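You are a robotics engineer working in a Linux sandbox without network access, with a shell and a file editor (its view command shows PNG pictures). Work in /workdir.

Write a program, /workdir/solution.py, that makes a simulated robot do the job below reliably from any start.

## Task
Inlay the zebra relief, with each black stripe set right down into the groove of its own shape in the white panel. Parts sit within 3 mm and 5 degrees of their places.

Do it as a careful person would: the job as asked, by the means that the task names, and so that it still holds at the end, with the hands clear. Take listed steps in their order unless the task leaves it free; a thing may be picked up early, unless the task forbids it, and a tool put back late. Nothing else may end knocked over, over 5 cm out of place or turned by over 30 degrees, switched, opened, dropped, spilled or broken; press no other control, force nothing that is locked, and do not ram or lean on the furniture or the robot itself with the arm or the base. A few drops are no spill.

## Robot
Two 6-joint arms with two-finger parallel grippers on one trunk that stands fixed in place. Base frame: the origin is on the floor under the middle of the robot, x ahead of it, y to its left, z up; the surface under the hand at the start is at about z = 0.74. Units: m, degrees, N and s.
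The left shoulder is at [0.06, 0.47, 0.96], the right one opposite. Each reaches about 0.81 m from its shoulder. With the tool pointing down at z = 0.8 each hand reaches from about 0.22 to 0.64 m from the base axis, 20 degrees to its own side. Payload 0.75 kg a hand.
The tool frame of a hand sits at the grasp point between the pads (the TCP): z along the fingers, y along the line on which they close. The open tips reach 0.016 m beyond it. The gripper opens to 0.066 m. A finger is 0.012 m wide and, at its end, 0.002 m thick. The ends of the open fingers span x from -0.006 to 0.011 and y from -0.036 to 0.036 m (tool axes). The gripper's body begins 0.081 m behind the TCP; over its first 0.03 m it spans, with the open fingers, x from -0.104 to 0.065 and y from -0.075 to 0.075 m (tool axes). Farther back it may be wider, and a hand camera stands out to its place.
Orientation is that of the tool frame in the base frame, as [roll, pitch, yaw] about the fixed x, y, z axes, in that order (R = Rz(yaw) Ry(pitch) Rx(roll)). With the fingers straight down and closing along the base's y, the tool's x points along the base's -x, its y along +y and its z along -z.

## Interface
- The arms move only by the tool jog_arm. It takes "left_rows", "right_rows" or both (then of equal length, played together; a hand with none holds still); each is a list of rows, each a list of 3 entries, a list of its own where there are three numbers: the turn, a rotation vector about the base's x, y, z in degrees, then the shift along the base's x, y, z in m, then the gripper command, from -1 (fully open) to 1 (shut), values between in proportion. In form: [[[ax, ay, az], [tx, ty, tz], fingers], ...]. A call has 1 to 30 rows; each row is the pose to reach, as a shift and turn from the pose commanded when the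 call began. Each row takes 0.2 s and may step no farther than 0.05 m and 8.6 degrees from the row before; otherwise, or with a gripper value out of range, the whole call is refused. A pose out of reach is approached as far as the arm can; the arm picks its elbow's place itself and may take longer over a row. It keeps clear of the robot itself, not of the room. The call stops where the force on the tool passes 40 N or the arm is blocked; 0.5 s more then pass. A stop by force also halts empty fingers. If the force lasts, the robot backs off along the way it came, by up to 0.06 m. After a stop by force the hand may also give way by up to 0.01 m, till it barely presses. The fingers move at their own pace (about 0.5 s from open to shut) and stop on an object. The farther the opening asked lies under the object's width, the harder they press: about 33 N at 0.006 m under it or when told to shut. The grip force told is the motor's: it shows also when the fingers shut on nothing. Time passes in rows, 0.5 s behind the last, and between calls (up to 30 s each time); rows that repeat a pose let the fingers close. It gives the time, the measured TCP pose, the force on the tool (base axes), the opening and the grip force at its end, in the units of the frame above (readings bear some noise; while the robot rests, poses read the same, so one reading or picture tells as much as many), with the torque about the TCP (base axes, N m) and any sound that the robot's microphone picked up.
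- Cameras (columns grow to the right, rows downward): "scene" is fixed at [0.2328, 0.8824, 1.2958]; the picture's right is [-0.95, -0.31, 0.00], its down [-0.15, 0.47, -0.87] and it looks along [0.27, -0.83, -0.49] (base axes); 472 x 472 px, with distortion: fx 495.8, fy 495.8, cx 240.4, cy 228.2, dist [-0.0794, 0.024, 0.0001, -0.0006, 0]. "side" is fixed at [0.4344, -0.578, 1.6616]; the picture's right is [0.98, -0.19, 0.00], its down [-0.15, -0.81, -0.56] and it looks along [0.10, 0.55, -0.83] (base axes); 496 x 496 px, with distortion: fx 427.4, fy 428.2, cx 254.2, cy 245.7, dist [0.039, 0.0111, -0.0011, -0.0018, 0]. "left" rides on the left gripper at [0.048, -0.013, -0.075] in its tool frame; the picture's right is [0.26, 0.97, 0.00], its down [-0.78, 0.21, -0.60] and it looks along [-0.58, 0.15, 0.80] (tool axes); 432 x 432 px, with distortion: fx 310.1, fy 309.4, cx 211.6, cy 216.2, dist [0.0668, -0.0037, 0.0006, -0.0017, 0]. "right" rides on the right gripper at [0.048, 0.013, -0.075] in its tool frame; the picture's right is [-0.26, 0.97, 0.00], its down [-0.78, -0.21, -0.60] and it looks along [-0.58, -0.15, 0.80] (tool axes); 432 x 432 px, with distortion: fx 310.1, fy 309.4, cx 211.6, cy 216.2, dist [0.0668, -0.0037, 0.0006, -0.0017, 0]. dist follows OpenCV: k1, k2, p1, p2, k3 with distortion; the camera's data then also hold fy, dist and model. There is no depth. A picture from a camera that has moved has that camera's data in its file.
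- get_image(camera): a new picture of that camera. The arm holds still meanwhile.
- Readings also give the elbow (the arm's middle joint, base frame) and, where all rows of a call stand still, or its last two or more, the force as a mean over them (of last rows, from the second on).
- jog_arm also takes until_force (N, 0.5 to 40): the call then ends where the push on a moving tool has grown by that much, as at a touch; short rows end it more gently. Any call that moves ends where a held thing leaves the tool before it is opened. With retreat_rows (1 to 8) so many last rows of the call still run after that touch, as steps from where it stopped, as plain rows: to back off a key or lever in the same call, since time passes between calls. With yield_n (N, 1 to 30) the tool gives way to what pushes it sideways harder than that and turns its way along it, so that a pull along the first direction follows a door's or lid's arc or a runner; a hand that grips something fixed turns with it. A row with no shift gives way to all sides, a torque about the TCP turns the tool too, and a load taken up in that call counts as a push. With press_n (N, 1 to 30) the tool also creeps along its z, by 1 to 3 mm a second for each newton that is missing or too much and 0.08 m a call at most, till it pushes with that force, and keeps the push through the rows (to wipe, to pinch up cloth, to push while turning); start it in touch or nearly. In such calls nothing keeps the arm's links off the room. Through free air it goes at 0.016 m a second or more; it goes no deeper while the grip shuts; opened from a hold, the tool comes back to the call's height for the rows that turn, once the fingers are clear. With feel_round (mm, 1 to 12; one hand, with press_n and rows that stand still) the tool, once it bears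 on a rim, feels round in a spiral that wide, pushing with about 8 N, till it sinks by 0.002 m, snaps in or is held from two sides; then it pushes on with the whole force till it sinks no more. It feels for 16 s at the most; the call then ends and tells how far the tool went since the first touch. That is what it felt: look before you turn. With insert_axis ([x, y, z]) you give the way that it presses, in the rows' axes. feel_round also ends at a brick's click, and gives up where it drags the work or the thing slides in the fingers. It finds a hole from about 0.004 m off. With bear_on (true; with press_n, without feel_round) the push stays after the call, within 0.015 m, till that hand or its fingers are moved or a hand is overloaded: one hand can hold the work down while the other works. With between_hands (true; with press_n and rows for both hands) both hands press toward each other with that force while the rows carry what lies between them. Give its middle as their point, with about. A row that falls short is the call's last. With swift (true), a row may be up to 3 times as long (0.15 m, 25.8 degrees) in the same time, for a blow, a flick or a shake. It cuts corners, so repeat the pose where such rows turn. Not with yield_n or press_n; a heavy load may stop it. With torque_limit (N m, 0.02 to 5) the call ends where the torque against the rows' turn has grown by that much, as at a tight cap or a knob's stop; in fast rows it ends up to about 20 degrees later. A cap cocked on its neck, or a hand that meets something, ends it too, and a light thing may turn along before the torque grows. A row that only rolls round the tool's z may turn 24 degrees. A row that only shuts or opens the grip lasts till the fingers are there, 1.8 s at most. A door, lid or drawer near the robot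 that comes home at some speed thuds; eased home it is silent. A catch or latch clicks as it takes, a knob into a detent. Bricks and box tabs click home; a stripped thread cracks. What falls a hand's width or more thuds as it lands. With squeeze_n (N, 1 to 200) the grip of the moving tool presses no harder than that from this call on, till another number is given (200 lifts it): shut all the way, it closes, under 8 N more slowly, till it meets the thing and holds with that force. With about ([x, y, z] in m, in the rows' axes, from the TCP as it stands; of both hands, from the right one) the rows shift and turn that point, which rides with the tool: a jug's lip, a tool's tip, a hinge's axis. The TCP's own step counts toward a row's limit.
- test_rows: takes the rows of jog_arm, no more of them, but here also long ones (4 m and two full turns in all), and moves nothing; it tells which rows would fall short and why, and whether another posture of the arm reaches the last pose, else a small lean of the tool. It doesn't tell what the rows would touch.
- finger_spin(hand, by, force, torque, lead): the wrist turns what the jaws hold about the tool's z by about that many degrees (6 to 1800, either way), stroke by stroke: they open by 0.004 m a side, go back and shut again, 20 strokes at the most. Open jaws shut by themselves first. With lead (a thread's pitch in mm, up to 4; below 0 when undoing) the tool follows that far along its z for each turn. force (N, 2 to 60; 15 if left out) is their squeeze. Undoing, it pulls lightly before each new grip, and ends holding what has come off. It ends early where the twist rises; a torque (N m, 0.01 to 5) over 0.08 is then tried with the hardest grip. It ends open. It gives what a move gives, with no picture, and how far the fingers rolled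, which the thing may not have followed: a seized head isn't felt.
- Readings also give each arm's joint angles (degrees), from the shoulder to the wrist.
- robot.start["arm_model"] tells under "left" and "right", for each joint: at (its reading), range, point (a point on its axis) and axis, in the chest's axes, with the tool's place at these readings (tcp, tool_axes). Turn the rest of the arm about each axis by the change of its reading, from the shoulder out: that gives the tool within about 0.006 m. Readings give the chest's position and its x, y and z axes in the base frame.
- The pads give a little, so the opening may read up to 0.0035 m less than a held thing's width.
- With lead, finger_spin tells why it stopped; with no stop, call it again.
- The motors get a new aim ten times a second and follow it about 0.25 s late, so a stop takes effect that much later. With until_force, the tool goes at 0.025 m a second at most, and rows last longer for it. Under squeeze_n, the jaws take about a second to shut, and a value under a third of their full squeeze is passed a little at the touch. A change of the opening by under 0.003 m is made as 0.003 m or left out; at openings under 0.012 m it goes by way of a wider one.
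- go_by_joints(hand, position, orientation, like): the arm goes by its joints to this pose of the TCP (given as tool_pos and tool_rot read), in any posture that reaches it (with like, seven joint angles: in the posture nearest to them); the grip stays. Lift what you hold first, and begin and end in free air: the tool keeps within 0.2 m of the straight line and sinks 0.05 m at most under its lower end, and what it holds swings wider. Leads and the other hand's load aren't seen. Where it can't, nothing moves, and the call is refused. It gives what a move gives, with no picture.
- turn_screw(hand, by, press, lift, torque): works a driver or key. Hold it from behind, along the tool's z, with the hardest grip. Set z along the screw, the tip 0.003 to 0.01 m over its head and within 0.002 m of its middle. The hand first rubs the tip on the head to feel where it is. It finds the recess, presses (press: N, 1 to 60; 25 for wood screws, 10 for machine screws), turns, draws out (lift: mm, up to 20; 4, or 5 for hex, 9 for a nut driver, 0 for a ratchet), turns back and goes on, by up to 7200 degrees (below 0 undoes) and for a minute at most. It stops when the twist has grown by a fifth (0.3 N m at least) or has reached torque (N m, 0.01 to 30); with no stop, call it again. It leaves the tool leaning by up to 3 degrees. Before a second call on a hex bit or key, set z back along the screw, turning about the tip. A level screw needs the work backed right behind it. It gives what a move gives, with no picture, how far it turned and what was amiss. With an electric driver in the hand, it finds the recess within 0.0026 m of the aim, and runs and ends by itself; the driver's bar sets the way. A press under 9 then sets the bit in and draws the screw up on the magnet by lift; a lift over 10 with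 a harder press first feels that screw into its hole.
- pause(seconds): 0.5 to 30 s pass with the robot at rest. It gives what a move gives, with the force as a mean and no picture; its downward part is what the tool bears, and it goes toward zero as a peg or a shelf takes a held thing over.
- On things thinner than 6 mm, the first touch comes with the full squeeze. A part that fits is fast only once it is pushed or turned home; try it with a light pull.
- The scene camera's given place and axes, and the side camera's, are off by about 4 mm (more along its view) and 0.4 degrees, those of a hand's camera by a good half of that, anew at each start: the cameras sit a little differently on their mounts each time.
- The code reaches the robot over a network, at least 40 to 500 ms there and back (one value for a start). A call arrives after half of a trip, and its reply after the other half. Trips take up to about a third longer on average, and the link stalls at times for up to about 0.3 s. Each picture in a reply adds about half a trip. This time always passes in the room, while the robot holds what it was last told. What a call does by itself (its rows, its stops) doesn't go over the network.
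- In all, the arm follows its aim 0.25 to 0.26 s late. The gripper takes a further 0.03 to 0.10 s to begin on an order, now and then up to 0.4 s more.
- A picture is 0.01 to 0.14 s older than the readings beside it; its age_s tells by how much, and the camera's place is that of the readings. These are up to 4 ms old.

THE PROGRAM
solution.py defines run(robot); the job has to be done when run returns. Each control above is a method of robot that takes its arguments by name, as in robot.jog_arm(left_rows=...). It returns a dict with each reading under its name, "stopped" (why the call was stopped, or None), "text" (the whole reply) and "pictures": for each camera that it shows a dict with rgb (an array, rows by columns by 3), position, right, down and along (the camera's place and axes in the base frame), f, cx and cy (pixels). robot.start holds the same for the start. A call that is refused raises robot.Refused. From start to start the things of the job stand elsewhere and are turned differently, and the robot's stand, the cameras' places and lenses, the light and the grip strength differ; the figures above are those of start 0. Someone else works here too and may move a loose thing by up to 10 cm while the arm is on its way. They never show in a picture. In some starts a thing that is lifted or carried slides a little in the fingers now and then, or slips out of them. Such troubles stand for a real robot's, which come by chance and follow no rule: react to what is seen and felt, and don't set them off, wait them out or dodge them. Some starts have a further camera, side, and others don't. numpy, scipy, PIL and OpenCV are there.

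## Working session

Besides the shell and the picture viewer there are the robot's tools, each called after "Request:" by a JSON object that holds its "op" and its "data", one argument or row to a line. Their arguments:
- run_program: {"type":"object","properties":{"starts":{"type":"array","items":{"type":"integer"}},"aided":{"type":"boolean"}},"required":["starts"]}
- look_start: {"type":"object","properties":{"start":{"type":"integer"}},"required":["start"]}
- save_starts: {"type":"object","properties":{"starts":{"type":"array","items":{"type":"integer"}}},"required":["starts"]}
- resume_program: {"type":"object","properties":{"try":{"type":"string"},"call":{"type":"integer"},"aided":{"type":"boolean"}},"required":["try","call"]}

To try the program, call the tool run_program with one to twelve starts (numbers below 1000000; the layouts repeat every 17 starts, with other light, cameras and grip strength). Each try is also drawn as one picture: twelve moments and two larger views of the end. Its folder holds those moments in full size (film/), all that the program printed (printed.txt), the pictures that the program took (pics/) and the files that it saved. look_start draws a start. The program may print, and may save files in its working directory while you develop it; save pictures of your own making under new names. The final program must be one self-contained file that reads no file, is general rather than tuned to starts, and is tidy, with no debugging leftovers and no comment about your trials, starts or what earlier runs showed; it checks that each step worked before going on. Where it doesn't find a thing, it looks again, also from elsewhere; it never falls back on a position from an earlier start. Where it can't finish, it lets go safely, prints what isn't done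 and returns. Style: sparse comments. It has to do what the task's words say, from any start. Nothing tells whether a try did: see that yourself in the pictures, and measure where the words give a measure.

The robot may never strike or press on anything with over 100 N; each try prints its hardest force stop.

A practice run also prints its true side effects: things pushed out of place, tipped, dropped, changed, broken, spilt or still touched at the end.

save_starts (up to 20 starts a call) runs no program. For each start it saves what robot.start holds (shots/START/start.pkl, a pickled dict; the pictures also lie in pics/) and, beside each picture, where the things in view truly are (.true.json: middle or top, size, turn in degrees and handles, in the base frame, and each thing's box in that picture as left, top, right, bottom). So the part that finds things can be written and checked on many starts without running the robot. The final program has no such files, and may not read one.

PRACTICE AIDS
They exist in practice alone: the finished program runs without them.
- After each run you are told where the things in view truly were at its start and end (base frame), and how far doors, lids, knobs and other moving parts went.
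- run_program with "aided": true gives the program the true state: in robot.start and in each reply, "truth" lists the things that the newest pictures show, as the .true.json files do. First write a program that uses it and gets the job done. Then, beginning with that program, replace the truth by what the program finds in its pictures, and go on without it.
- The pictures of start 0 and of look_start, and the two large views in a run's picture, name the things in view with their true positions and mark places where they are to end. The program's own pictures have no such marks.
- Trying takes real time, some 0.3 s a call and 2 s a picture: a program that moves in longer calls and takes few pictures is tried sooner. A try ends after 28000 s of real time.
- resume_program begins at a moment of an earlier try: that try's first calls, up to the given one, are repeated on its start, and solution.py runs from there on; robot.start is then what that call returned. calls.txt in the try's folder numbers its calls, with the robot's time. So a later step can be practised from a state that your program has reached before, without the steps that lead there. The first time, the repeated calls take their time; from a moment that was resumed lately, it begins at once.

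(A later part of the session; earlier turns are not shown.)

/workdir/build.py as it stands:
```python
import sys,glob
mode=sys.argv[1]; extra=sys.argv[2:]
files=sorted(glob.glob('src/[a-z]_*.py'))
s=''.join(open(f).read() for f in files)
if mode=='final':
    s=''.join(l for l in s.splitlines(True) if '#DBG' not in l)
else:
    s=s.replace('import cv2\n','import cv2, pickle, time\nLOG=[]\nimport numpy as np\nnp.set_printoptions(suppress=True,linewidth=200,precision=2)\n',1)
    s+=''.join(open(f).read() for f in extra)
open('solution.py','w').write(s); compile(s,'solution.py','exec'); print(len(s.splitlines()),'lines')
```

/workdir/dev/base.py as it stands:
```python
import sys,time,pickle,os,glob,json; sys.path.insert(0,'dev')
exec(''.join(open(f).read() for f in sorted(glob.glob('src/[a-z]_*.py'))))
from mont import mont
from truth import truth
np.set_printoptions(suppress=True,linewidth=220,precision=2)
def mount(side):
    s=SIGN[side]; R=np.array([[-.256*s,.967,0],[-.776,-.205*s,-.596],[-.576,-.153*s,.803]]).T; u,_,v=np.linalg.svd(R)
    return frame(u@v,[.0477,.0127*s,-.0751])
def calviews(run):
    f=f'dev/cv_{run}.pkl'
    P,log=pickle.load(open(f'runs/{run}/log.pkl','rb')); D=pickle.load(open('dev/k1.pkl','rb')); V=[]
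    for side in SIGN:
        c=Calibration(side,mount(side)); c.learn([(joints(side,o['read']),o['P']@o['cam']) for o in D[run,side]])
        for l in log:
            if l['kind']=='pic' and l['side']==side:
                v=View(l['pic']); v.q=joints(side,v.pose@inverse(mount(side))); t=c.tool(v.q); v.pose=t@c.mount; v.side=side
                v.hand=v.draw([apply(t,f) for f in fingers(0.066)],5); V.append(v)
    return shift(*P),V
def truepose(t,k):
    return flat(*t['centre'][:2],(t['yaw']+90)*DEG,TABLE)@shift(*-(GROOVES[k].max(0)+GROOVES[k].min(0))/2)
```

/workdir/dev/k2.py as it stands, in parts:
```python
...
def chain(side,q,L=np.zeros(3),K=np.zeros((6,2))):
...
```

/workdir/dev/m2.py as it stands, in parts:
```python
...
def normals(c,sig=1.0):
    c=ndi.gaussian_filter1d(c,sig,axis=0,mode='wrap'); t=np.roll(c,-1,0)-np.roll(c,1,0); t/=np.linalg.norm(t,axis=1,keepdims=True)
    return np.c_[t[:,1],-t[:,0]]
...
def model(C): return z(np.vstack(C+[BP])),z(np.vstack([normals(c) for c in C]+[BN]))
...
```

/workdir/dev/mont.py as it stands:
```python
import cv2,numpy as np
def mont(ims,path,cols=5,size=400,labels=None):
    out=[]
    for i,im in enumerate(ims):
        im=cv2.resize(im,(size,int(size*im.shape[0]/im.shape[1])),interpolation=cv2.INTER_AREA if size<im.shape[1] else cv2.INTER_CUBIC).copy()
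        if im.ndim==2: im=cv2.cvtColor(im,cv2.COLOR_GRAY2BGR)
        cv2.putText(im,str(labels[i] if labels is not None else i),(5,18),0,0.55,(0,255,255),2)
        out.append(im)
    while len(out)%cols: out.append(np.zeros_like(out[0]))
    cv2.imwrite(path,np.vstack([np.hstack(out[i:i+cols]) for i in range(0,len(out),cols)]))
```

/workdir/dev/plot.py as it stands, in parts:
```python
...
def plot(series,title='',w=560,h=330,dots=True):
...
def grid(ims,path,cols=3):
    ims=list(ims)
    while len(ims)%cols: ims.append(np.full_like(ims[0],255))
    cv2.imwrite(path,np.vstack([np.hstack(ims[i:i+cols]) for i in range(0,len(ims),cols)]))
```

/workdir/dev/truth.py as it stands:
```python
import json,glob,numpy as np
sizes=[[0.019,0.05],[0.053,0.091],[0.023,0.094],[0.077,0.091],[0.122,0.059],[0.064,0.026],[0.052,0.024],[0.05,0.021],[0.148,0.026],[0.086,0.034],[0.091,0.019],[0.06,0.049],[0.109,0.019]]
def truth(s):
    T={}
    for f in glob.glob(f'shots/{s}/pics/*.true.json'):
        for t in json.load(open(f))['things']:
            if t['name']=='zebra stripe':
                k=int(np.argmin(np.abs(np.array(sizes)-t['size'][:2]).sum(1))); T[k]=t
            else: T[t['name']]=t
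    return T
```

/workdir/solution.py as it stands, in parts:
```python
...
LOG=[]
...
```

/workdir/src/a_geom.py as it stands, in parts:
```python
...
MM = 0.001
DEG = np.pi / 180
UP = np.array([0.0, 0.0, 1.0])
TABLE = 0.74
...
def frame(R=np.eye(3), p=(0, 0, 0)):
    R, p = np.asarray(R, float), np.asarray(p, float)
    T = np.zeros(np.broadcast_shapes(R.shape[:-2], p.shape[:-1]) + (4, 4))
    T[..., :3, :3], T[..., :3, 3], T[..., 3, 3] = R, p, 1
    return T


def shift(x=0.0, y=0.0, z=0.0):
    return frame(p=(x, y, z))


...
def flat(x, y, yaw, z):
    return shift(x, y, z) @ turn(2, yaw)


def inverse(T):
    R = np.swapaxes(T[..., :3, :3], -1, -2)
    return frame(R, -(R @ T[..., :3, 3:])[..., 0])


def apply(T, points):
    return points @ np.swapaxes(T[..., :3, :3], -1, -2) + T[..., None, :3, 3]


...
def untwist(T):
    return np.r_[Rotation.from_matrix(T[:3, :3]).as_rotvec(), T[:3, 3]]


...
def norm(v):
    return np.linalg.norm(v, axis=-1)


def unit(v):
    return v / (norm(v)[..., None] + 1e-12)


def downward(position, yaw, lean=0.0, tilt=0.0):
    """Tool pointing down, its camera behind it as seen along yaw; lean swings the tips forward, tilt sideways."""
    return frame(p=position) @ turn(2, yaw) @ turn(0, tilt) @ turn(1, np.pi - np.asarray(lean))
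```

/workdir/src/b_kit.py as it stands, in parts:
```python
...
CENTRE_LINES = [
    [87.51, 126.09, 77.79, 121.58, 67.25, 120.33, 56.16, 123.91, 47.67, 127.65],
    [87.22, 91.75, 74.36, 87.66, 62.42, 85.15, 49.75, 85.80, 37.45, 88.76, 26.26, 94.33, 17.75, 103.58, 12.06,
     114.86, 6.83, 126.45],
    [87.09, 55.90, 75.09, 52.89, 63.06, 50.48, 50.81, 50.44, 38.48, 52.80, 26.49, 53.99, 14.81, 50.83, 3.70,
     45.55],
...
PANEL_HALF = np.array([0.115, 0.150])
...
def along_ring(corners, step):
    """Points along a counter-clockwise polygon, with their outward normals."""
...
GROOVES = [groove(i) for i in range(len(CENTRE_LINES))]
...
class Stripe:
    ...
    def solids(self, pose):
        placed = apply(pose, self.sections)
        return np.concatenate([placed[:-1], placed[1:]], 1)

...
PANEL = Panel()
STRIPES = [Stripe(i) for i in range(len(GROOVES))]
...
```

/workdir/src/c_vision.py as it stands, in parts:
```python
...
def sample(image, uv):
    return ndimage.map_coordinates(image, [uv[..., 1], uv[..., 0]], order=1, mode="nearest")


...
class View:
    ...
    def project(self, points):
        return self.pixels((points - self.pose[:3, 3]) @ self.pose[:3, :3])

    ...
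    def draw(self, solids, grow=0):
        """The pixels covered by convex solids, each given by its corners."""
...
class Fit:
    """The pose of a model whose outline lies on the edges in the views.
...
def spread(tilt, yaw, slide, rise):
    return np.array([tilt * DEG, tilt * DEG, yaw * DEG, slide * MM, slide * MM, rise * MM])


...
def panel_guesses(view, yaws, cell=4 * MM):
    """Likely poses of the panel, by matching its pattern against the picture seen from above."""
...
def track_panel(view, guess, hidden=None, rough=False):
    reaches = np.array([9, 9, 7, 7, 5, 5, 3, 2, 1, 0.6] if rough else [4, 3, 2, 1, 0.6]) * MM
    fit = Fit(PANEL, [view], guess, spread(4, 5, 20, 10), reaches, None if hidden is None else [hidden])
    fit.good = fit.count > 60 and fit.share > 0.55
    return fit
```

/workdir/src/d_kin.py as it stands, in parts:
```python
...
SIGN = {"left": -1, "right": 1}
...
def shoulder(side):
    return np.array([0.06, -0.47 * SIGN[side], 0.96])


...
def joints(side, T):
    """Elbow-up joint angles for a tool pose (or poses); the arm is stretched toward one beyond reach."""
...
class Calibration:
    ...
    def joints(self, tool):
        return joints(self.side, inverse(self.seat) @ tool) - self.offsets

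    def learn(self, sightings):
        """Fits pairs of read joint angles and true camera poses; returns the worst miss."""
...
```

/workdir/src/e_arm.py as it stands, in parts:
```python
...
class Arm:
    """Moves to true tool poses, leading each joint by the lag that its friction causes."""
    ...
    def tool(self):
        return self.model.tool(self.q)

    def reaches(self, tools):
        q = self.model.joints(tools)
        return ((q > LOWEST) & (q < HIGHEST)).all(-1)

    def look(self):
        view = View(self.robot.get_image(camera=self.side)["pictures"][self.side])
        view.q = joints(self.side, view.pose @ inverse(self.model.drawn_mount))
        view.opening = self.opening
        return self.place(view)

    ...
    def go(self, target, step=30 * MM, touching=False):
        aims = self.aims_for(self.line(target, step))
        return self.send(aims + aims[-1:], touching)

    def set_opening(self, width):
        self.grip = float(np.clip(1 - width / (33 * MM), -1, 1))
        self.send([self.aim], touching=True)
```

Request:
{"op": "run_program", "data": {
  "starts": [3],
  "aided": true
}}

```text
start 3: the program ran to its end; ended at 217 s after 159 calls; force stops 0; side effects: none; picture: runs/009_start3/film.png
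truly, at the start (base frame, m): zebra stripe middle [0.533, 0.255, 0.749], turned -103.0 degrees; zebra stripe middle [0.436, 0.297, 0.749], turned 17.0 degrees; zebra stripe middle [0.523, -0.242, 0.749], turned -8.0 degrees; zebra stripe middle [0.536, 0.354, 0.749], turned -42.0 degrees; zebra stripe middle [0.313, -0.197, 0.749], turned 92.0 degrees; zebra stripe middle [0.426, -0.344, 0.749], turned 86.0 degrees; zebra stripe middle [0.595, -0.197, 0.749], turned -68.0 degrees; zebra stripe middle [0.379, 0.322, 0.749], turned 74.0 degrees; zebra stripe middle [0.29, 0.286, 0.749], turned 77.0 degrees; zebra stripe middle [0.394, 0.441, 0.749], turned 86.0 degrees; zebra stripe middle [0.436, -0.191, 0.749], turned -82.0 degrees; zebra stripe middle [0.685, -0.163, 0.749], turned 24.0 degrees; zebra stripe middle [0.377, -0.196, 0.749], turned 85.0 degrees; grooved panel middle [0.492, 0.055, 0.751], turned -90.0 degrees; zebra leaflet middle [0.727, 0.117, 0.873], turned -90.0 degrees
truly, at the end (base frame, m): zebra stripe middle [0.533, 0.255, 0.749], turned -103.0 degrees; zebra stripe middle [0.436, 0.297, 0.749], turned 17.0 degrees; zebra stripe middle [0.523, -0.242, 0.749], turned -8.0 degrees; zebra stripe middle [0.536, 0.354, 0.749], turned -42.0 degrees; zebra stripe middle [0.313, -0.197, 0.749], turned 92.0 degrees; zebra stripe middle [0.426, -0.344, 0.749], turned 86.0 degrees; zebra stripe middle [0.595, -0.197, 0.749], turned -68.0 degrees; zebra stripe middle [0.379, 0.322, 0.749], turned 74.0 degrees; zebra stripe middle [0.29, 0.286, 0.749], turned 77.0 degrees; zebra stripe middle [0.394, 0.441, 0.749], turned 86.0 degrees; zebra stripe middle [0.436, -0.191, 0.749], turned -82.0 degrees; zebra stripe middle [0.685, -0.163, 0.749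], turned 24.0 degrees; zebra stripe middle [0.377, -0.196, 0.749], turned 85.0 degrees; grooved panel middle [0.492, 0.055, 0.751], turned -90.0 degrees; flower heart middle [0.312, -0.505, 0.747], turned -90.0 degrees; zebra leaflet middle [0.727, 0.117, 0.873], turned -90.0 degrees
  0.15 -0.35 -0.07  0.61]
    2 [-0.09  0.13 -0.13  0.35 -0.64  0.02] [-0.03  0.15 -0.28  0.17  0.18 -0.24]
    2 [ 0.04 -0.17  0.07  1.05  0.08 -0.4 ] [-0.03  0.11 -0.12 -0.16 -0.1   0.12]
    2 [ 0.22  0.14  0.07 -0.55  0.37 -0.26] [ 0.04  0.06 -0.06 -0.09  0.25  0.16]
    2 [ 0.11  0.23  0.07 -1.05 -0.04 -0.16] [ 0.05  0.03 -0.02  0.07  0.25  0.09]
    2 [ 0.01  0.03 -0.43  0.44  0.56  0.02] [-0.09  0.02 -0.04  0.01  0.06 -0.52]
    0 [ 0.14 -0.17  0.08  0.05  1.38  0.51] [-0.04 -0.22  0.32 -0.24 -0.13  0.15]
    -2 [ 0.13 -0.07 -0.12 -0.15  0.69  0.32] [ 0.01 -0.11  0.14 -0.16  0.   -0.04]
    -4 [ 0.12  0.13 -0.12 -0.05 -0.31 -0.36] [ 0.03  0.17 -0.26 -0.01  0.26 -0.08]
trial 10 mode 1 [ 44.  41.  74.  -0.  64. -76.] [-0.48 -0.22 -0.16  1.87 -1.9   5.43]
    5 [-0.15 -0.07 -0.15  0.07  0.03 -0.93] [-0.03 -0.01  0.21  0.07 -0.35 -0.21]
    3 [ 0.18 -0.14  0.35 -0.22  0.05  0.78] [ 0.1  -0.09  0.01 -0.25  0.11  0.56]
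    2 [ 0.04  0.05 -0.15 -1.03 -0.65 -1.81] [ 0.13  0.16  0.08  0.01 -0.17 -0.02]
    2 [ 0.19  0.09  0.25  0.27  0.04 -0.51] [ 0.    0.21 -0.28 -0.08  0.27  0.29]
    2 [-0.01 -0.03  0.05  0.96  0.14 -0.52] [-0.08  0.14 -0.16 -0.02 -0.01 -0.02]
    2 [ 0.1   0.14  0.05 -0.94  0.64 -2.  ] [ 0.01  0.09  0.26  0.03 -0.18  0.05]
    2 [-0.09  0.02  0.05 -0.23 -0.37  1.68] [ 0.02 -0.17 -0.03  0.09  0.15  0.03]
    0 [-0.03 -0.25 -0.35  0.47  0.15  1.76] [ 0.01 -0.25  0.11 -0.17 -0.05 -0.26]
    -2 [-0.   -0.03 -0.05 -0.03 -0.14 -0.02] [ 0.02 -0.    0.01 -0.02 -0.03 -0.01]
    -4 [-0.23 -0.02  0.06 -0.53 -0.04 -0.02] [-0.01 -0.17  0.34  0.17 -0.34 -0.03]
trial 11 mode 2 [ 42.  39.  78.  -1.  61. -35.] [-0.25 -0.29  0.34  0.9   0.01  2.57]
    5 [ 0.11 -0.11  0.14  0.4   0.53 -0.4 ] [-0.01  0.02  0.04 -0.18 -0.07  0.21]
    3 [-0.2  -0.07  0.04 -1.2  -0.56 -0.41] [ 0.1  -0.17  0.41  0.11 -0.43  0.09]
    2 [ 0.29  0.03 -0.16 -0.7   0.95 -1.58] [ 0.05  0.08  0.19 -0.22 -0.06 -0.01]
    2 [ 0.05  0.19  0.24 -0.11 -0.08  0.12] [-0.02  0.09 -0.2   0.1   0.28  0.17]
    2 [-0.04  0.07 -0.36  0.29 -0.08 -0.09] [-0.05  0.07 -0.12  0.09  0.08 -0.45]
    2 [ 0.14 -0.21  0.05 -0.    1.45 -2.4 ] [-0.03  0.02  0.49 -0.27 -0.57  0.15]
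    2 [ 0.02  0.29 -0.36 -1.21  0.62 -0.97] [-0.03 -0.    0.21  0.2   0.02 -0.49]
    0 [-0.23 -0.39  0.35  0.91 -0.75  0.67] [ 0.03 -0.13  0.1  -0.11 -0.42  0.44]
    -2 [-0.23  0.03 -0.06 -0.   -1.26  0.2 ] [ 0.03  0.05 -0.14  0.21 -0.04 -0.12]
    -4 [-0.12  0.04  0.04  0.3  -0.85 -0.19] [ 0.    0.13 -0.2   0.14  0.03 -0.02]
```

```bash
cd /workdir; cat $(ls -d runs/* | tail -1)/printed.txt | head -120
```

```text
left 1061 1.0 [ -1.35  -0.88  -2.59  -7.94 -18.59   7.48] pos err [-0.12 -0.21 -1.9 ]
    0.0010434536816180187
left 553 1.0 [ 0.07  0.16  0.1   0.72  2.64 -0.41] pos err [ 0.02 -0.17  0.82]
    0.007884007528493027
left 917 0.99 [ 0.09 -0.05  0.04  0.13 -0.53 -0.29] pos err [0.14 0.77 0.17]
    0.11839340205930639
left 856 1.0 [ 0.05  0.    0.02 -0.39  0.9  -0.28] pos err [-0.04 -1.28 -1.01]
    0.14662565047919815
left 478 1.0 [ 0.03  0.11  0.03  0.27 -0.6   0.13] pos err [0.5  0.08 0.5 ]
    0.2391503518652832
left 657 1.0 [0.02 0.04 0.01 0.09 0.16 0.2 ] pos err [ 0.51 -0.64 -0.12]
    0.25760763477531823
skip [  44.     31.46   86.41    6.33   39.08 -171.05]
[-0.17  0.02  0.14  0.52  1.22  2.26  0.03  0.    0.01  5.03  0.74  1.48  0.01  0.13 -0.02 -0.99  1.52  1.75]
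trial 0 mode 0 [ 46.  43.  71.  -1.  65. -97.] [ 0.28 -0.14 -0.29  0.21  1.3   0.26]
    5 [-0.06  0.48  0.22 -1.11  0.28 -1.11] [-0.08  0.11  0.03  0.42  0.15 -0.04]
    3 [-0.05 -0.03  0.32  0.5   0.6   0.26] [-0.09 -0.08  0.09  0.02 -0.07  0.22]
    2 [ 0.21 -0.2  -0.08  0.02 -0.26 -0.75] [ 0.13  0.11 -0.06 -0.32 -0.05  0.19]
    2 [ 0.1   0.1  -0.28 -1.09 -0.38 -0.73] [ 0.11  0.07  0.03  0.    0.05 -0.17]
    2 [-0.02  0.26 -0.08 -0.6   0.5  -0.92] [-0.07  0.04  0.11  0.22  0.01 -0.24]
    2 [-0.13 -0.09  0.12  0.71 -0.09  0.05] [-0.06 -0.   -0.01  0.04 -0.15  0.04]
    2 [ 0.07 -0.18  0.12  1.01 -0.08  1.45] [-0.   -0.03 -0.24 -0.2   0.19  0.2 ]
    0 [-0.06 -0.02 -0.18  0.11  0.01  1.56] [-0.02 -0.17 -0.    0.03  0.11 -0.21]
    -2 [-0.37 -0.27 -0.08  0.11 -0.47  1.33] [ 0.   -0.35  0.39  0.08 -0.5  -0.11]
    -4 [ 0.16  0.02 -0.17 -0.79  1.04 -2.12] [ 0.02  0.03  0.39 -0.11 -0.29 -0.1 ]
trial 1 mode 1 [ 43.  28.  99.  -0.  52. 110.] [ 0.11  0.23  0.1  -0.97  1.6  -1.86]
    5 [ 0.13  0.    0.1  -0.06  1.72 -1.37] [-0.12  0.02  0.29 -0.11 -0.23  0.05]
    3 [-0.04 -0.15  0.1  -0.03 -1.25 -0.49] [ 0.16  0.11 -0.09 -0.09 -0.16  0.31]
    2 [-0.05  0.08  0.1  -1.14 -0.56 -0.58] [ 0.11  0.01  0.12  0.12 -0.11  0.14]
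    2 [-0.12  0.   -0.5   1.94 -0.19  1.81] [-0.2  -0.02 -0.4   0.11  0.34 -0.76]
    2 [ 0.07 -0.41  0.1   1.66 -0.14  0.09] [ 0.01  0.05 -0.12 -0.42 -0.19  0.37]
    2 [ 0.34  0.24  0.3  -0.66  0.93  0.15] [ 0.01  0.03 -0.09 -0.11  0.47  0.38]
    2 [-0.16  0.13 -0.2  -0.85 -0.38 -0.68] [ 0.02  0.02  0.13  0.25 -0.16 -0.33]
    0 [ 0.06 -0.19  0.2   0.36  0.55 -0.29] [-0.01 -0.03  0.13 -0.21 -0.2   0.33]
    -2 [-0.54 -0.26 -0.19  1.26 -2.26  1.58] [ 0.   -0.1  -0.19  0.28 -0.26 -0.36]
    -4 [ 0.03  0.04 -0.19 -0.54  0.36 -1.37] [ 0.01  0.09  0.16  0.   -0.2  -0.18]
trial 2 mode 2 [40. 35. 86. -1. 58. 18.] [ 0.02 -0.05 -0.16  0.93  0.02  0.35]
    5 [-0.    0.39  0.34 -1.08  0.11 -0.11] [-0.03  0.04 -0.04  0.3   0.3   0.15]
    3 [ 0.1   0.13 -0.05  0.13  0.63  0.17] [-0.07  0.03 -0.09  0.01  0.23 -0.13]
    2 [ 0.2  -0.23  0.26 -0.35  0.08 -1.65] [ 0.14  0.09  0.2  -0.35 -0.34  0.59]
    2 [-0.08  0.21 -0.15 -1.67 -0.36 -1.43] [ 0.08  0.04  0.25  0.23 -0.18 -0.2 ]
    2 [-0.09 -0.11  0.35  1.13  0.53  1.64] [-0.14 -0.17 -0.06 -0.    0.08  0.21]
    2 [-0.16 -0.52 -0.15  2.94 -0.84  1.81] [-0.06 -0.01 -0.39 -0.25 -0.1  -0.08]
    2 [ 0.04 -0.06  0.25 -0.16 -0.74 -0.25] [ 0.11  0.07 -0.08 -0.08 -0.01  0.4 ]
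    0 [-0.08  0.21 -0.05 -1.17 -0.45 -1.03] [ 0.05  0.07  0.1   0.23 -0.06 -0.12]
    -2 [-0.05 -0.02  0.25  0.63  0.25 -0.34] [-0.08  0.06 -0.03  0.03 -0.08  0.15]
    -4 [-0.14 -0.2  -0.34  0.43  0.37 -0.16] [-0.06 -0.11  0.24 -0.03 -0.38 -0.39]
trial 3 mode 0 [  37.   37.   82.   -1.   60. -115.] [ 0.1   0.02 -0.27  0.2   0.61  0.35]
    5 [-0.12  0.01 -0.07  0.21 -0.38  0.14] [-0.02  0.02 -0.06  0.12 -0.02 -0.15]
    3 [-0.07 -0.08 -0.06  0.11 -0.07 -0.26] [-0.01 -0.01  0.09  0.01 -0.18 -0.08]
    2 [ 0.02 -0.03 -0.06  0.11  0.04 -0.36] [ 0.    0.04  0.01 -0.04 -0.06 -0.04]
    2 [ 0.14  0.38  0.14 -1.1   0.72 -0.32] [-0.04  0.04  0.    0.13  0.35  0.04]
    2 [ 0.07 -0.12  0.14  0.61  0.14  0.14] [-0.    0.02 -0.07 -0.15 -0.    0.21]
    2 [-0.06 -0.08  0.24 -0.09 -0.76  0.24] [ 0.08 -0.02 -0.02  0.   -0.07  0.31]
    2 [ 0.09  0.24 -0.36 -1.    0.22  0.07] [ 0.02 -0.02  0.02  0.09  0.25 -0.38]
    0 [-0.06 -0.3  -0.06  1.21  0.24  1.82] [-0.05 -0.21 -0.01 -0.15 -0.06 -0.04]
    -2 [ 0.05  0.33  0.04 -0.5   0.43 -1.62] [-0.07  0.22 -0.07  0.18  0.13 -0.12]
    -4 [ 0.15  0.15  0.15 -0.3   0.75  0.17] [-0.04 -0.01 -0.02 -0.04  0.24  0.13]
trial 4 mode 1 [47. 51. 55. -1. 72. 70.] [-0.27 -0.51  0.15  1.34 -1.92  5.54]
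    5 [-0.37 -0.01  0.17  0.22 -0.81 -0.62] [-0.05 -0.01  0.14  0.26 -0.41  0.04]
    3 [ 0.27  0.26 -0.13 -0.59  1.39 -1.87] [-0.06  0.12  0.14  0.01  0.11 -0.19]
    2 [-0.35 -0.33  0.17  1.72 -0.9  -1.15] [-0.07  0.14 -0.03  0.   -0.58  0.1 ]
    2 [ 0.03  0.06 -0.13 -0.18 -0.   -0.3 ] [ 0.01  0.04 -0.03  0.02  0.04 -0.13]
    2 [ 0.2  -0.09 -0.13  0.12  0.11  0.29] [ 0.06  0.05 -0.16 -0.21  0.19 -0.01]
    2 [-0.33 -0.1   0.17 -0.07 -1.7  -0.03] [ 0.07  0.03 -0.05  0.16 -0.29  0.19]
    2 [ 0.22  0.13  0.17 -0.38  0.5   0.21] [ 0.01  0.05 -0.13 -0.06  0.33  0.2 ]
    0 [-0.2   0.07 -0.23 -0.39  0.1  -0.91] [-0.05 -0.1   0.37  0.2  -0.37 -0.33]
    -2 [-0.25 -0.06 -0.23  0.12 -0.2   1.48] [-0.04 -0.26  0.21  0.14 -0.17 -0.31]
    -4 [ 0.03 -0.18  0.38  1.13 -1.08 -0.42] [ 0.04  0.34 -0.59 -0.16  0.14  0.47]
trial 5 mode 2 [41. 29. 98. -0. 52. 19.] [-0.26 -0.05 -0.    0.21 -0.11  0.1 ]
    5 [-0.21 -0.51  0.4   1.63 -0.87  0.47] [ 0.03 -0.05 -0.02 -0.23 -0.45  0.57]
    3 [ 0.03 -0.17  0.01  0.22  0.13 -0.79] [ 0.03  0.05  0.11 -0.17 -0.26  0.14]
    2 [-0.11  0.32 -0.3  -1.59 -0.3  -0.16] [ 0.03 -0.04  0.12  0.37  0.1  -0.49]
    2 [-0.16 -0.09  0.1   0.81 -0.08 -0.3 ] [-0.09  0.04 -0.01  0.07 -0.21 -0.03]
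    2 [-0.2  -0.18  0.    1.02 -0.28 -0.1 ] [-0.07  0.01  0.    0.03 -0.28 -0.09]
    2 [ 0.05  0.15  0.1  -0.29 -0.19  0.23] [ 0.02  0.03 -0.12  0.07  0.23  0.07]
    2 [-0.03 -0.04 -0.4  -0.67 -0.87  0.41] [ 0.14 -0.06  0.01  0.   -0.   -0.25]
    0 [ 0.14  0.11  0.01 -0.09  0.63 -0.87] [-0.04  0.12 -0.01 -0.04  0.06 -0.  ]
    -2 [-0.12 -0.    0.01 -0.28 -0.37  0.72] [ 0.02 -0.12  0.05  0.11 -0.01 -0.04]
    -4 [ 0.02  0.05  0.11 -0.38  0.44 -0.37] [-0.02 -0.02  0.12  0.03 -0.06  0.08]
trial 6 mode 0 [  46.   37.   83.   -0.   59. -100.] [-0.08  0.14 -0.4  -1.24 -0.56  1.02]
    5 [-0.04 -0.09 -0.1   0.06 -0.04 -0.29] [ 0.01 -0.01  0.09 -0.04 -0.17 -0.07]
    3 [ 0.04 -0.03  0.    0.06 -0.02 -1.98] [ 0.02  0.21  0.04 -0.06 -0.24  0.05]
    2 [ 0.21  0.08  0.3  -0.14  0.67 -0.57] [-0.01  0.08 -0.03 -0.11  0.15  0.35]
    2 [-0.32 -0.04  0.2  -0.14 -0.34  0.5 ] [-0.04 -0.18  0.22  0.23 -0.3   0.05]
    2 [-0.01 -0.31 -0.1   0.87  0.28  0.29] [-0.01 -0.09  0.11 -0.25 -0.24  0.02]
    2 [-0.13 -0.14 -0.1   0.46 -0.03  0.  ] [-0.03 -0.06  0.1  -0.02 -0.24 -0.12]
    2 [ 0.06  0.47  0.1  -1.25  0.05 -0.14] [-0.02  0.08 -0.12  0.34  0.41 -0.09]
    0 [ 0.18  0.3   0.1  -0.85  0.17 -0.25] [ 0.02  0.1  -0.14  0.11  0.37  0.07]
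    -2 [ 0.31  0.28 -0.09 -0.65  0.68 -0.94] [ 0.01  0.18 -0.14 -0.02  0.37 -0.07]
    -4 [-0.04 -0.09 -0.19 -0.14  0.1  -0.88] [ 0.02  0.01  0.18 -0.04 -0.28 -0.15]
trial 7 mode 1 [44. 31. 93. -0. 55. 47.] [ 0.05  0.16  0.1  -0.49  1.72  0.99]
    5 [ 0.08 -0.35  0.11  1.13  0.78 -0.04] [-0.04 -0.06  0.12 -0.37 -0.25  0.29]
    3 [ 0.17 -0.05  0.21  0.03  0.48 -1.01] [ 0.02  0.11  0.04 -0.19 -0.06  0.34]
    2 [-0.33 -0.27  0.    0.84 -1.62  0.05] [ 0.05  0.04 -0.08  0.05 -0.38  0.03]
    2 [ 0.15  0.06 -0.29 -1.08  1.37 -1.7 ] [ 0.   -0.    0.4  -0.09 -0.25 -0.23]
    2 [ 0.34  0.46  0.31 -1.6   2.65 -1.46] [-0.14  0.01  0.33  0.1   0.23  0.12]
    2 [ 0.17 -0.24 -0.19  0.84  0.19  0.37] [ 0.04  0.   -0.09 -0.36  0.03  0.06]
    2 [-0.25  0.04 -0.3  -0.27 -1.04  0.77] [ 0.03 -0.08 -0.03  0.26 -0.03 -0.42]
    0 [-0.13 -0.16  0.01  0.53  0.47  1.47] [-0.08 -0.26  0.15 -0.02 -0.09 -0.06]
    -2 [-0.04 -0.06  0.01  0.63  0.38  0.18] [-0.08 -0.03  0.01 -0.02 -0.05 -0.06]
    -4 [ 0.26  0.06  0.02 -0.46  0.1  -1.3 ] [ 0.1   0.2  -0.07 -0.19  0.09  0.23]
trial 8 mode 2 [ 45.  41.  75.  -0.  63. 131.] [ 0.    0.15  0.04  0.04 -0.52  1.39]
    5 [ 0.11 -0.06  0.35  0.04  0.61 -1.12] [-0.    0.05  0.15 -0.13 -0.17  0.41]
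    3 [-0.01 -0.16 -0.04  0.34  0.41 -0.63] [-0.02 -0.03  0.18 -0.11 -0.27 -0.01]
    2 [ 0.    0.05 -0.05  0.14 -0.29 -0.01] [ 0.    0.08 -0.15  0.04  0.1  -0.06]
    2 [-0.19  0.05  0.36  0.04 -0.5  -0.82] [-0.03  0.08  0.02  0.19 -0.2   0.24]
    2 [ 0.2  -0.07 -0.14 -0.46  1.52 -1.81] [-0.01 -0.03  0.44 -0.21 -0.33 -0.06]
    2 [ 0.22  0.13  0.45 -0.57  0.81  0.6 ] [ 0.   -0.08  0.02 -0.07  0.3   0.49]
    2 [-0.41 -0.13 -0.14  0.74 -1.69  0.46] [-0.    0.03 -0.15  0.23 -0.26 -0.25]
    0 [ 0.42  0.12  0.46 -1.67  2.13 -1.18] [ 0.05 -0.14  0.52 -0.24 -0.    0.61]
    -2 [ 0.    0.25 -0.64 -1.87  0.62 -1.59] [ 0.03 -0.06  0.45  0.2  -0.21 -0.7 ]
    -4 [-0.4  -0.24  0.27  0.35 -0.87 -0.04] [-0.   -0.13  0.26  0.14 -0.59  0.2 ]
trial 9 mode 0 [39. 39. 77. -0. 62. 42.] [-0.57 -0.3  -0.05  2.15 -1.18  4.27]
    5 [-0.28  0.01 -0.14 -0.36  0.74  0.21] [-0.13 -0.26  0.44  0.26 -0.35 -0.39]
    3 [ 0.44  0.05  0.38 -0.65  1.19 -2.76] [ 0.06  0.24  0.15 -0.35 -0.07  0.61]
    2 [-0.09  0.13 -0.13  0.35 -0.64  0.02] [-0.03  0.15 -0.28  0.17  0.18 -0.24]
    2 [ 0.04 -0.17  0.07  1.05  0.08 -0.4 ] [-0.03  0.11 -0.12 -0.16 -0.1   0.12]
    2 [ 0.22  0.14  0.07 -0.55  0.37 -0.26] [ 0.04  0.06 -0.06 -0.09  0.25  0.16]
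    2 [ 0.11  0.23  0.07 -1.05 -0.04 -0.16] [ 0.05  0.03 -0.02  0.07  0.25  0.09]
```

```bash
cd /workdir; cat > dev/l3.py <<'E'
from base import *
from plot import *
from k2 import chain
out=pickle.load(open('runs/007_start7/log.pkl','rb'))
def rd(r,side='left'): return joints(side,frame(Rotation.from_euler('xyz',r[side+'_tool_rot'],degrees=True).as_matrix(),r[side+'_tool_pos']))
def torq(q,R,side='left',mode=0):
    F,T=chain(side,q); f=np.array([r[side+'_wrist_force'] for r in R]); t=np.array([r[side+'_wrist_torque'] for r in R])
    at=T[:,:3,3] if mode==0 else F[4][0][:,:3,3]
    return np.stack([((a[0][:,:3,a[1]]*a[2])*(np.cross(at-a[0][:,:3,3],f)+t)).sum(1) for a in F],1)
if __name__=='__main__':
  q=np.array([rd(o[3]) for o in out]); c=np.array([o[2] for o in out]); R=[o[3] for o in out]
  ims=[]
  for mode in (0,1):
    tau=torq(q,R,mode=mode)
    for j in range(6):
        m=np.array([o[0]=='j' and o[1]==j for o in out]); x=(q-c)[m,j]/DEG
        print(mode,j,np.polyfit(x,tau[m,j],1),np.corrcoef(x,tau[m,j])[0,1].round(2))
        if mode==1:
            t=np.arange(m.sum()); ims.append(plot([(t,(q[m,j]-q[m,j][0])/DEG),(t,(c[m,j]-c[m,j][0])/DEG),(t,tau[m,j]/tau[m,j].std()*.3)],f'j{j} sd {tau[m,j].std():.2f}'))
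  m=np.array([o[0]=='j' and o[1]==5 for o in out])
  for r in np.array(R)[m][:30]: print(r['left_wrist_force'],r['left_wrist_torque'],r['left_joint angles'],r['time_s'])
  grid(ims,'view/t.png')
E
python dev/l3.py
```

```text
0 0 [1.53 0.08] 0.73
0 1 [0.58 0.28] 0.34
0 2 [  7.71 -10.98] 0.54
0 3 [ 0.33 -0.06] 0.65
0 4 [3.07 2.81] 0.71
0 5 [0.08 0.01] 0.57
1 0 [1.53 0.07] 0.73
1 1 [2.33 0.64] 0.97
1 2 [ 2.96 -4.53] 0.58
1 3 [ 0.23 -0.03] 0.69
1 4 [0.23 0.18] 0.31
1 5 [0.08 0.01] 0.57
[-6.0, 6.4, -1.5] [-0.21, -0.21, 0.04] [44.2, 46.4, 0.0, 63.2, 0.2, 70.9, 33.9] 209.8
[-9.5, 10.8, -2.0] [-0.35, -0.26, 0.0] [44.2, 46.4, 0.0, 63.1, 0.1, 71.0, 34.4] 210.6
[-7.0, 8.2, -2.4] [-0.24, -0.07, 0.01] [44.2, 46.4, 0.0, 63.1, 0.1, 71.0, 34.4] 211.4
[-6.7, 7.5, -1.2] [-0.19, -0.12, 0.02] [44.2, 46.4, 0.0, 63.0, 0.1, 71.1, 34.4] 212.2
[7.4, -6.9, 1.8] [0.38, 0.23, -0.03] [44.2, 46.4, 0.0, 63.0, 0.2, 71.0, 34.7] 213.1
[6.7, -6.9, 1.3] [0.34, 0.21, -0.06] [44.2, 46.4, 0.0, 63.0, 0.2, 71.0, 34.7] 213.9
[-3.6, 3.2, -0.8] [-0.01, -0.16, -0.06] [44.2, 46.4, 0.0, 63.0, 0.2, 71.0, 34.7] 214.7
[-9.7, 10.3, -1.1] [-0.36, -0.19, -0.01] [44.2, 46.4, 0.0, 63.0, 0.1, 71.0, 35.3] 215.6
[-9.9, 9.8, -1.8] [-0.35, -0.26, 0.02] [44.2, 46.4, 0.0, 63.0, 0.1, 71.0, 35.3] 216.4
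[-7.3, 7.5, -1.4] [-0.37, -0.21, 0.01] [44.2, 46.4, 0.0, 62.9, 0.1, 71.1, 35.3] 217.3
[-6.0, 5.4, -1.0] [-0.3, -0.15, -0.05] [44.2, 46.4, 0.0, 62.9, 0.0, 71.1, 35.7] 218.1
[-5.4, 5.8, -0.8] [-0.29, -0.12, 0.0] [44.2, 46.4, 0.0, 62.9, 0.0, 71.1, 35.7] 219.0
[-5.6, 6.6, -1.0] [-0.15, -0.06, -0.01] [44.2, 46.4, 0.0, 62.9, 0.0, 71.1, 35.7] 219.8
[-8.0, 7.4, -1.5] [-0.36, -0.23, 0.02] [44.2, 46.4, 0.0, 62.8, 0.0, 71.1, 35.7] 220.6
[1.0, -0.7, -1.4] [-0.17, -0.04, 0.0] [44.2, 46.4, 0.0, 62.8, 0.0, 71.1, 35.7] 221.5
[8.1, -8.2, 1.9] [0.39, 0.23, -0.01] [44.2, 46.4, 0.0, 62.8, 0.2, 70.9, 35.3] 222.3
[7.2, -7.6, 1.7] [0.3, 0.23, -0.04] [44.2, 46.4, 0.0, 62.9, 0.2, 70.9, 35.3] 223.1
[6.5, -7.4, 1.6] [0.35, 0.22, 0.01] [44.2, 46.4, 0.0, 62.9, 0.2, 70.9, 35.3] 224.0
[3.4, -3.0, -0.9] [-0.09, 0.02, 0.08] [44.2, 46.4, 0.0, 62.9, 0.1, 70.9, 35.1] 224.8
[3.9, -3.0, -0.6] [-0.05, 0.05, 0.03] [44.2, 46.4, 0.0, 62.9, 0.1, 70.9, 35.1] 225.6
[-5.3, 5.2, -1.1] [-0.26, -0.14, 0.11] [44.2, 46.4, 0.0, 62.9, 0.1, 70.9, 35.0] 226.5
[-12.1, 10.2, -1.4] [-0.25, -0.3, -0.01] [44.2, 46.4, 0.0, 62.8, 0.1, 71.4, 34.7] 227.3
[2.8, -3.3, 0.8] [0.33, 0.19, -0.04] [44.2, 46.4, 0.0, 62.7, 0.2, 71.4, 34.1] 228.2
[2.9, -3.1, 1.0] [0.37, 0.22, -0.04] [44.2, 46.4, 0.0, 62.7, 0.3, 71.4, 34.1] 229.0
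[-0.6, -0.1, -0.2] [0.15, 0.05, 0.03] [44.2, 46.4, 0.0, 62.7, 0.3, 71.4, 34.1] 229.8
[-1.2, -0.2, -0.3] [0.17, -0.01, -0.01] [44.2, 46.4, 0.0, 62.7, 0.3, 71.3, 34.1] 230.6
[-5.2, 4.0, -0.8] [-0.07, 0.02, 0.06] [44.2, 46.4, 0.0, 62.7, 0.2, 71.4, 33.8] 231.5
[-1.1, 1.2, -0.1] [-0.05, 0.15, 0.01] [44.2, 46.4, 0.0, 62.7, 0.2, 71.4, 33.8] 232.3
[0.5, 0.7, 0.6] [-0.02, 0.1, 0.02] [44.2, 46.4, 0.0, 62.7, 0.2, 71.4, 33.8] 233.1
[-4.2, 4.0, 0.3] [-0.07, 0.04, 0.09] [44.2, 46.4, 0.0, 62.7, 0.1, 71.3, 33.5] 234.0
```

View /workdir/view/t.png

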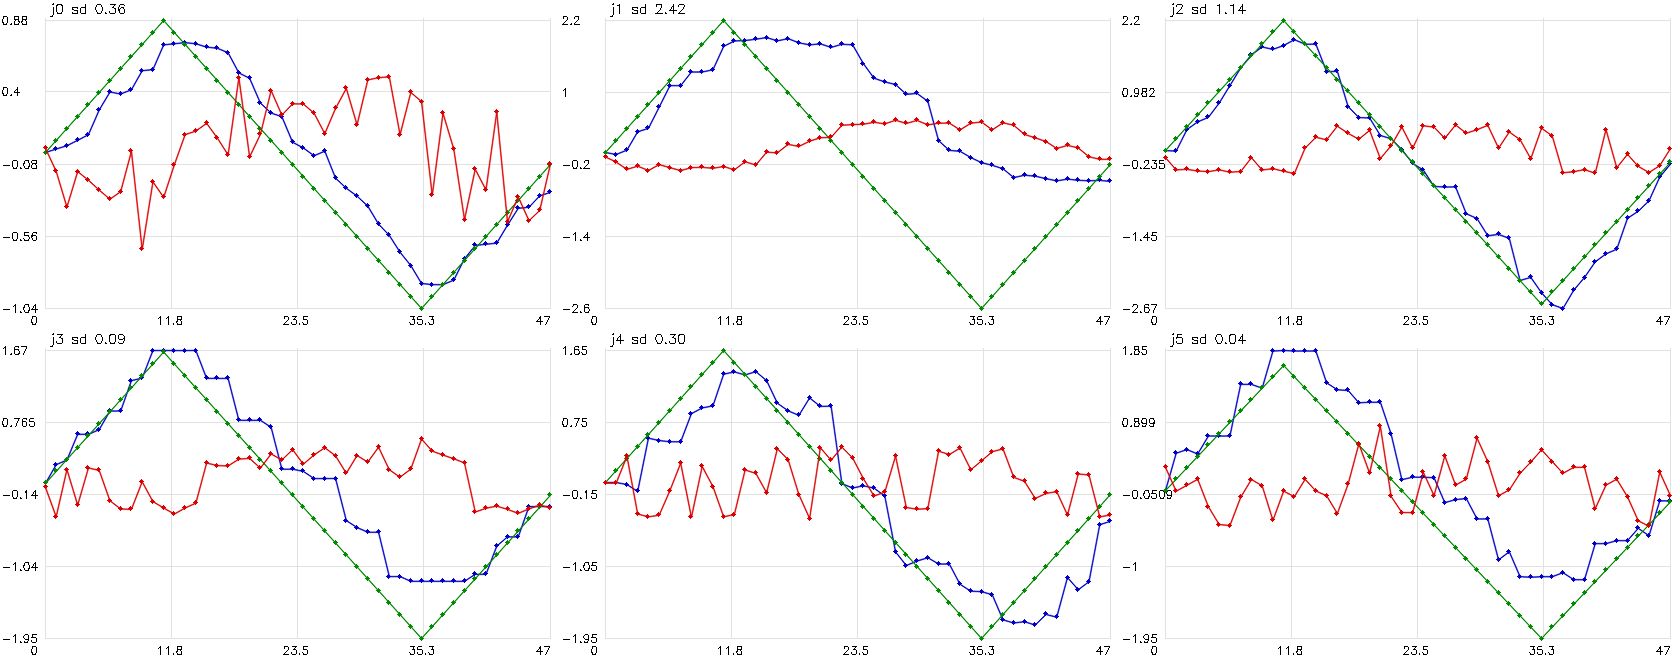

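```bash
cd /workdir; cat > dev/g1.py <<'E'
from base import *
P,V=calviews('008_start3'); n=sum(len(along_ring(g,2.5*MM)[0]) for g in GROOVES)
ds=np.arange(0.5,8,.25); prof=np.zeros(len(ds)); cnt=0
for v in V:
    f=track_panel(v,P)
    if not f.good: continue
    eye=(inverse(f.pose)@v.pose)[:3,3]; p,N=PANEL.points[:n],PANEL.normals[:n]; d=p-eye
    m=((unit(d)*N).sum(1)>0.5)&(norm(d)<.16)&(np.abs(unit(d)[:,2])>.55)
    m&=~v.at(v.hand,v.project(apply(f.pose,p)))
    if m.sum()==0: continue
    S=np.array([sample(v.rgb[...,0],v.project(apply(f.pose,p[m]-z*MM*UP))) for z in ds]); prof+=S.sum(1); cnt+=m.sum()
for z,a in zip(ds,prof/cnt): print(z,round(a),end='; ')
E
python dev/g1.py
cat > dev/x3.py <<'E'

def calibrate(arm,P):
    s=SIGN[arm.side]; S=[]; V=[]
    for r,az,z,yaw,lean,tilt in [(.33,50,.95,0,-15,0),(.47,40,.86,-60,-20,10),(.52,60,.84,50,-10,-12),(.52,30,.86,-110,-5,0),(.6,45,.82,0,25,0),(.55,50,.84,120,-15,12)]:
        p=shoulder(arm.side)+r*np.array([np.cos(az*DEG),s*np.sin(az*DEG),0]); p[2]=z
        T=downward(p,s*(az-yaw)*DEG,lean*DEG,s*tilt*DEG)
        if not arm.reaches(T): print('skip',arm.model.joints(T)/DEG); continue
        arm.go(T); v=arm.look()
        f=track_panel(v,P,rough=True)
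        if not f.good: f=max((track_panel(v,g,rough=True) for g in panel_guesses(v,np.arange(-9,10,3)*DEG)),key=lambda f:f.count)
        if f.good:
            S.append((v.q,P@inverse(f.pose)@v.pose)); w=arm.model.learn(S)/MM
    print(w,arm.model.values/np.r_[[DEG]*9,[MM]*3,[DEG]*3,[MM]*3])
U=np.array([DEG]*3+[MM]*3)
def err(arm,T): return np.r_[Rotation.from_matrix(arm.tool[:3,:3]@T[:3,:3].T).as_rotvec()/DEG,(arm.tool-T)[:3,3]/MM]
SIZES=[[0.019,0.05],[0.053,0.091],[0.023,0.094],[0.077,0.091],[0.122,0.059],[0.064,0.026],[0.052,0.024],[0.05,0.021],[0.148,0.026],[0.086,0.034],[0.091,0.019],[0.06,0.049],[0.109,0.019]]
def truth(reply):
    T={}
    for t in reply['truth']:
        if t['name']=='zebra stripe':
            k=int(np.argmin(np.abs(np.array(SIZES)-t['size'][:2]).sum(1)))
            T[k]=flat(*t['centre'][:2],(t['yaw']+90)*DEG,TABLE)@shift(*-(GROOVES[k].max(0)+GROOVES[k].min(0))/2)@shift(*STRIPES[k].centre)
    return T
def grasp(k,flip):
    line=np.reshape(CENTRE_LINES[k],(-1,2))*MM-STRIPES[k].centre[:2]; mid=(line[1:]+line[:-1])/2; i=norm(mid).argmin(); d=line[i+1]-line[i]
    return downward(np.r_[mid[i],.006+.016],np.arctan2(d[1],d[0])+flip*np.pi)@shift(-.0023)
def snap(a,tag,k):
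    v=a.look(); LOG.append((tag,k,v.__dict__)); return v
def run(robot):
    P=shift(*[t['centre'] for t in robot.start['truth'] if 'panel' in t['name']][0])@shift(z=.011); X=truth(robot.start)
    A={k:Arm(robot,k) for k in SIGN}; park=lambda k:downward([.28,-.42*SIGN[k],1.0],0)
    A['right'].go(park('right')); a=A['left']; calibrate(a,P); done={}
    for k in (7,9,1,0,8):
        seat=P@shift(*STRIPES[k].centre)@shift(z=-.004)
        G=[g for g in (grasp(k,0),grasp(k,1)) if a.reaches(X[k]@g) and a.reaches(seat@g)]
        if not G: print('no grasp',k); continue
        g=min(G,key=lambda g:norm(((seat@g@shift(.04))-P)[:2,3]/PANEL_HALF))
        a.go(shift(z=.02)@a.tool); a.grip=-1; a.go(shift(z=.05)@X[k]@g); v=snap(a,'hover',k)
        f=Fit(STRIPES[k],[v],X[k],spread(.3,3,3,.5),np.array([3,2,1.5,1,.7])*MM); print(k,'hover',f.count,f.share,untwist(inverse(X[k])@f.pose)/U); x=f.pose
        a.set_opening(.034); a.go(shift(z=.015)@x@g,15*MM); v2=snap(a,'low',k)
        f=Fit(STRIPES[k],[v,v2],x,spread(.3,3,3,.5),np.array([1.5,1,.7])*MM); print(k,'low',f.count,f.share,untwist(inverse(x)@f.pose)/U); x=f.pose
        a.go(x@g,6*MM); print(' at',err(a,x@g)); t0=a.tool; snap(a,'at',k)
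        a.set_opening(0); print(' closed',err(a,x@g),a.opening,a.reply['left_gripper_force']); held=inverse(t0)@x; snap(a,'closed',k)
        a.go(shift(z=.055)@a.tool,15*MM); a.go(shift(z=.03)@seat@inverse(held),20*MM); v=snap(a,'over',k)
        f=Fit(STRIPES[k],[v],v.tool@held,spread(1,2,1,.5),np.array([3,2,1.5,1,.7])*MM); h2=inverse(v.tool)@f.pose
        print(' in hand',f.count,f.share,untwist(inverse(held)@h2)/U,np.sqrt(np.diag(np.linalg.inv(f.information)))/U); held=h2
        hid=v.hand|v.draw(np.vstack([STRIPES[j].solids(p) for j,p in {**done,k:v.tool@held}.items()]),2)
        f=track_panel(v,P,hid); print(' panel',f.count,f.share,untwist(inverse(P@shift(*STRIPES[k].centre))@f.pose@shift(*STRIPES[k].centre))/U)
        T=seat@inverse(held)
        for attempt in range(6):
            a.go(shift(z=.012)@T,10*MM); a.go(shift(z=.006)@T,3*MM); e0=untwist(inverse(seat)@a.tool@held)/U
            a.go(shift(z=-.002)@T,3*MM,True); e=untwist(inverse(seat)@a.tool@held)/U; print('  try',e0,e,a.reply['left_wrist_force'])
            if e[5]<1.5: break
        snap(a,'down',k)
        a.set_opening(a.opening+.008); print('  opened',untwist(inverse(seat)@a.tool@held)/U); a.go(shift(z=.04)@T,8*MM); a.set_opening(.066); snap(a,'after',k); done[k]=seat
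    for y in (-150,-110,-60,-20,30,80,130):
        for p,l in (([.45,.15,.82],0),([.43,.10,.81],-20 if y<0 else 20)):
            T=downward(p,y*DEG,l*DEG)
            if a.reaches(T): a.go(T); snap(a,'model',-1)
    pickle.dump((P,LOG),open('log.pkl','wb'))
E
python build.py dbg dev/x3.py
```

```text
0.5 95; 0.75 74; 1.0 61; 1.25 53; 1.5 50; 1.75 49; 2.0 49; 2.25 49; 2.5 49; 2.75 49; 3.0 48; 3.25 48; 3.5 48; 3.75 48; 4.0 50; 4.25 53; 4.5 59; 4.75 67; 5.0 77; 5.25 86; 5.5 94; 5.75 99; 6.0 102; 6.25 104; 6.5 105; 6.75 106; 7.0 107; 7.25 108; 7.5 109; 7.75 110; 593 lines
```

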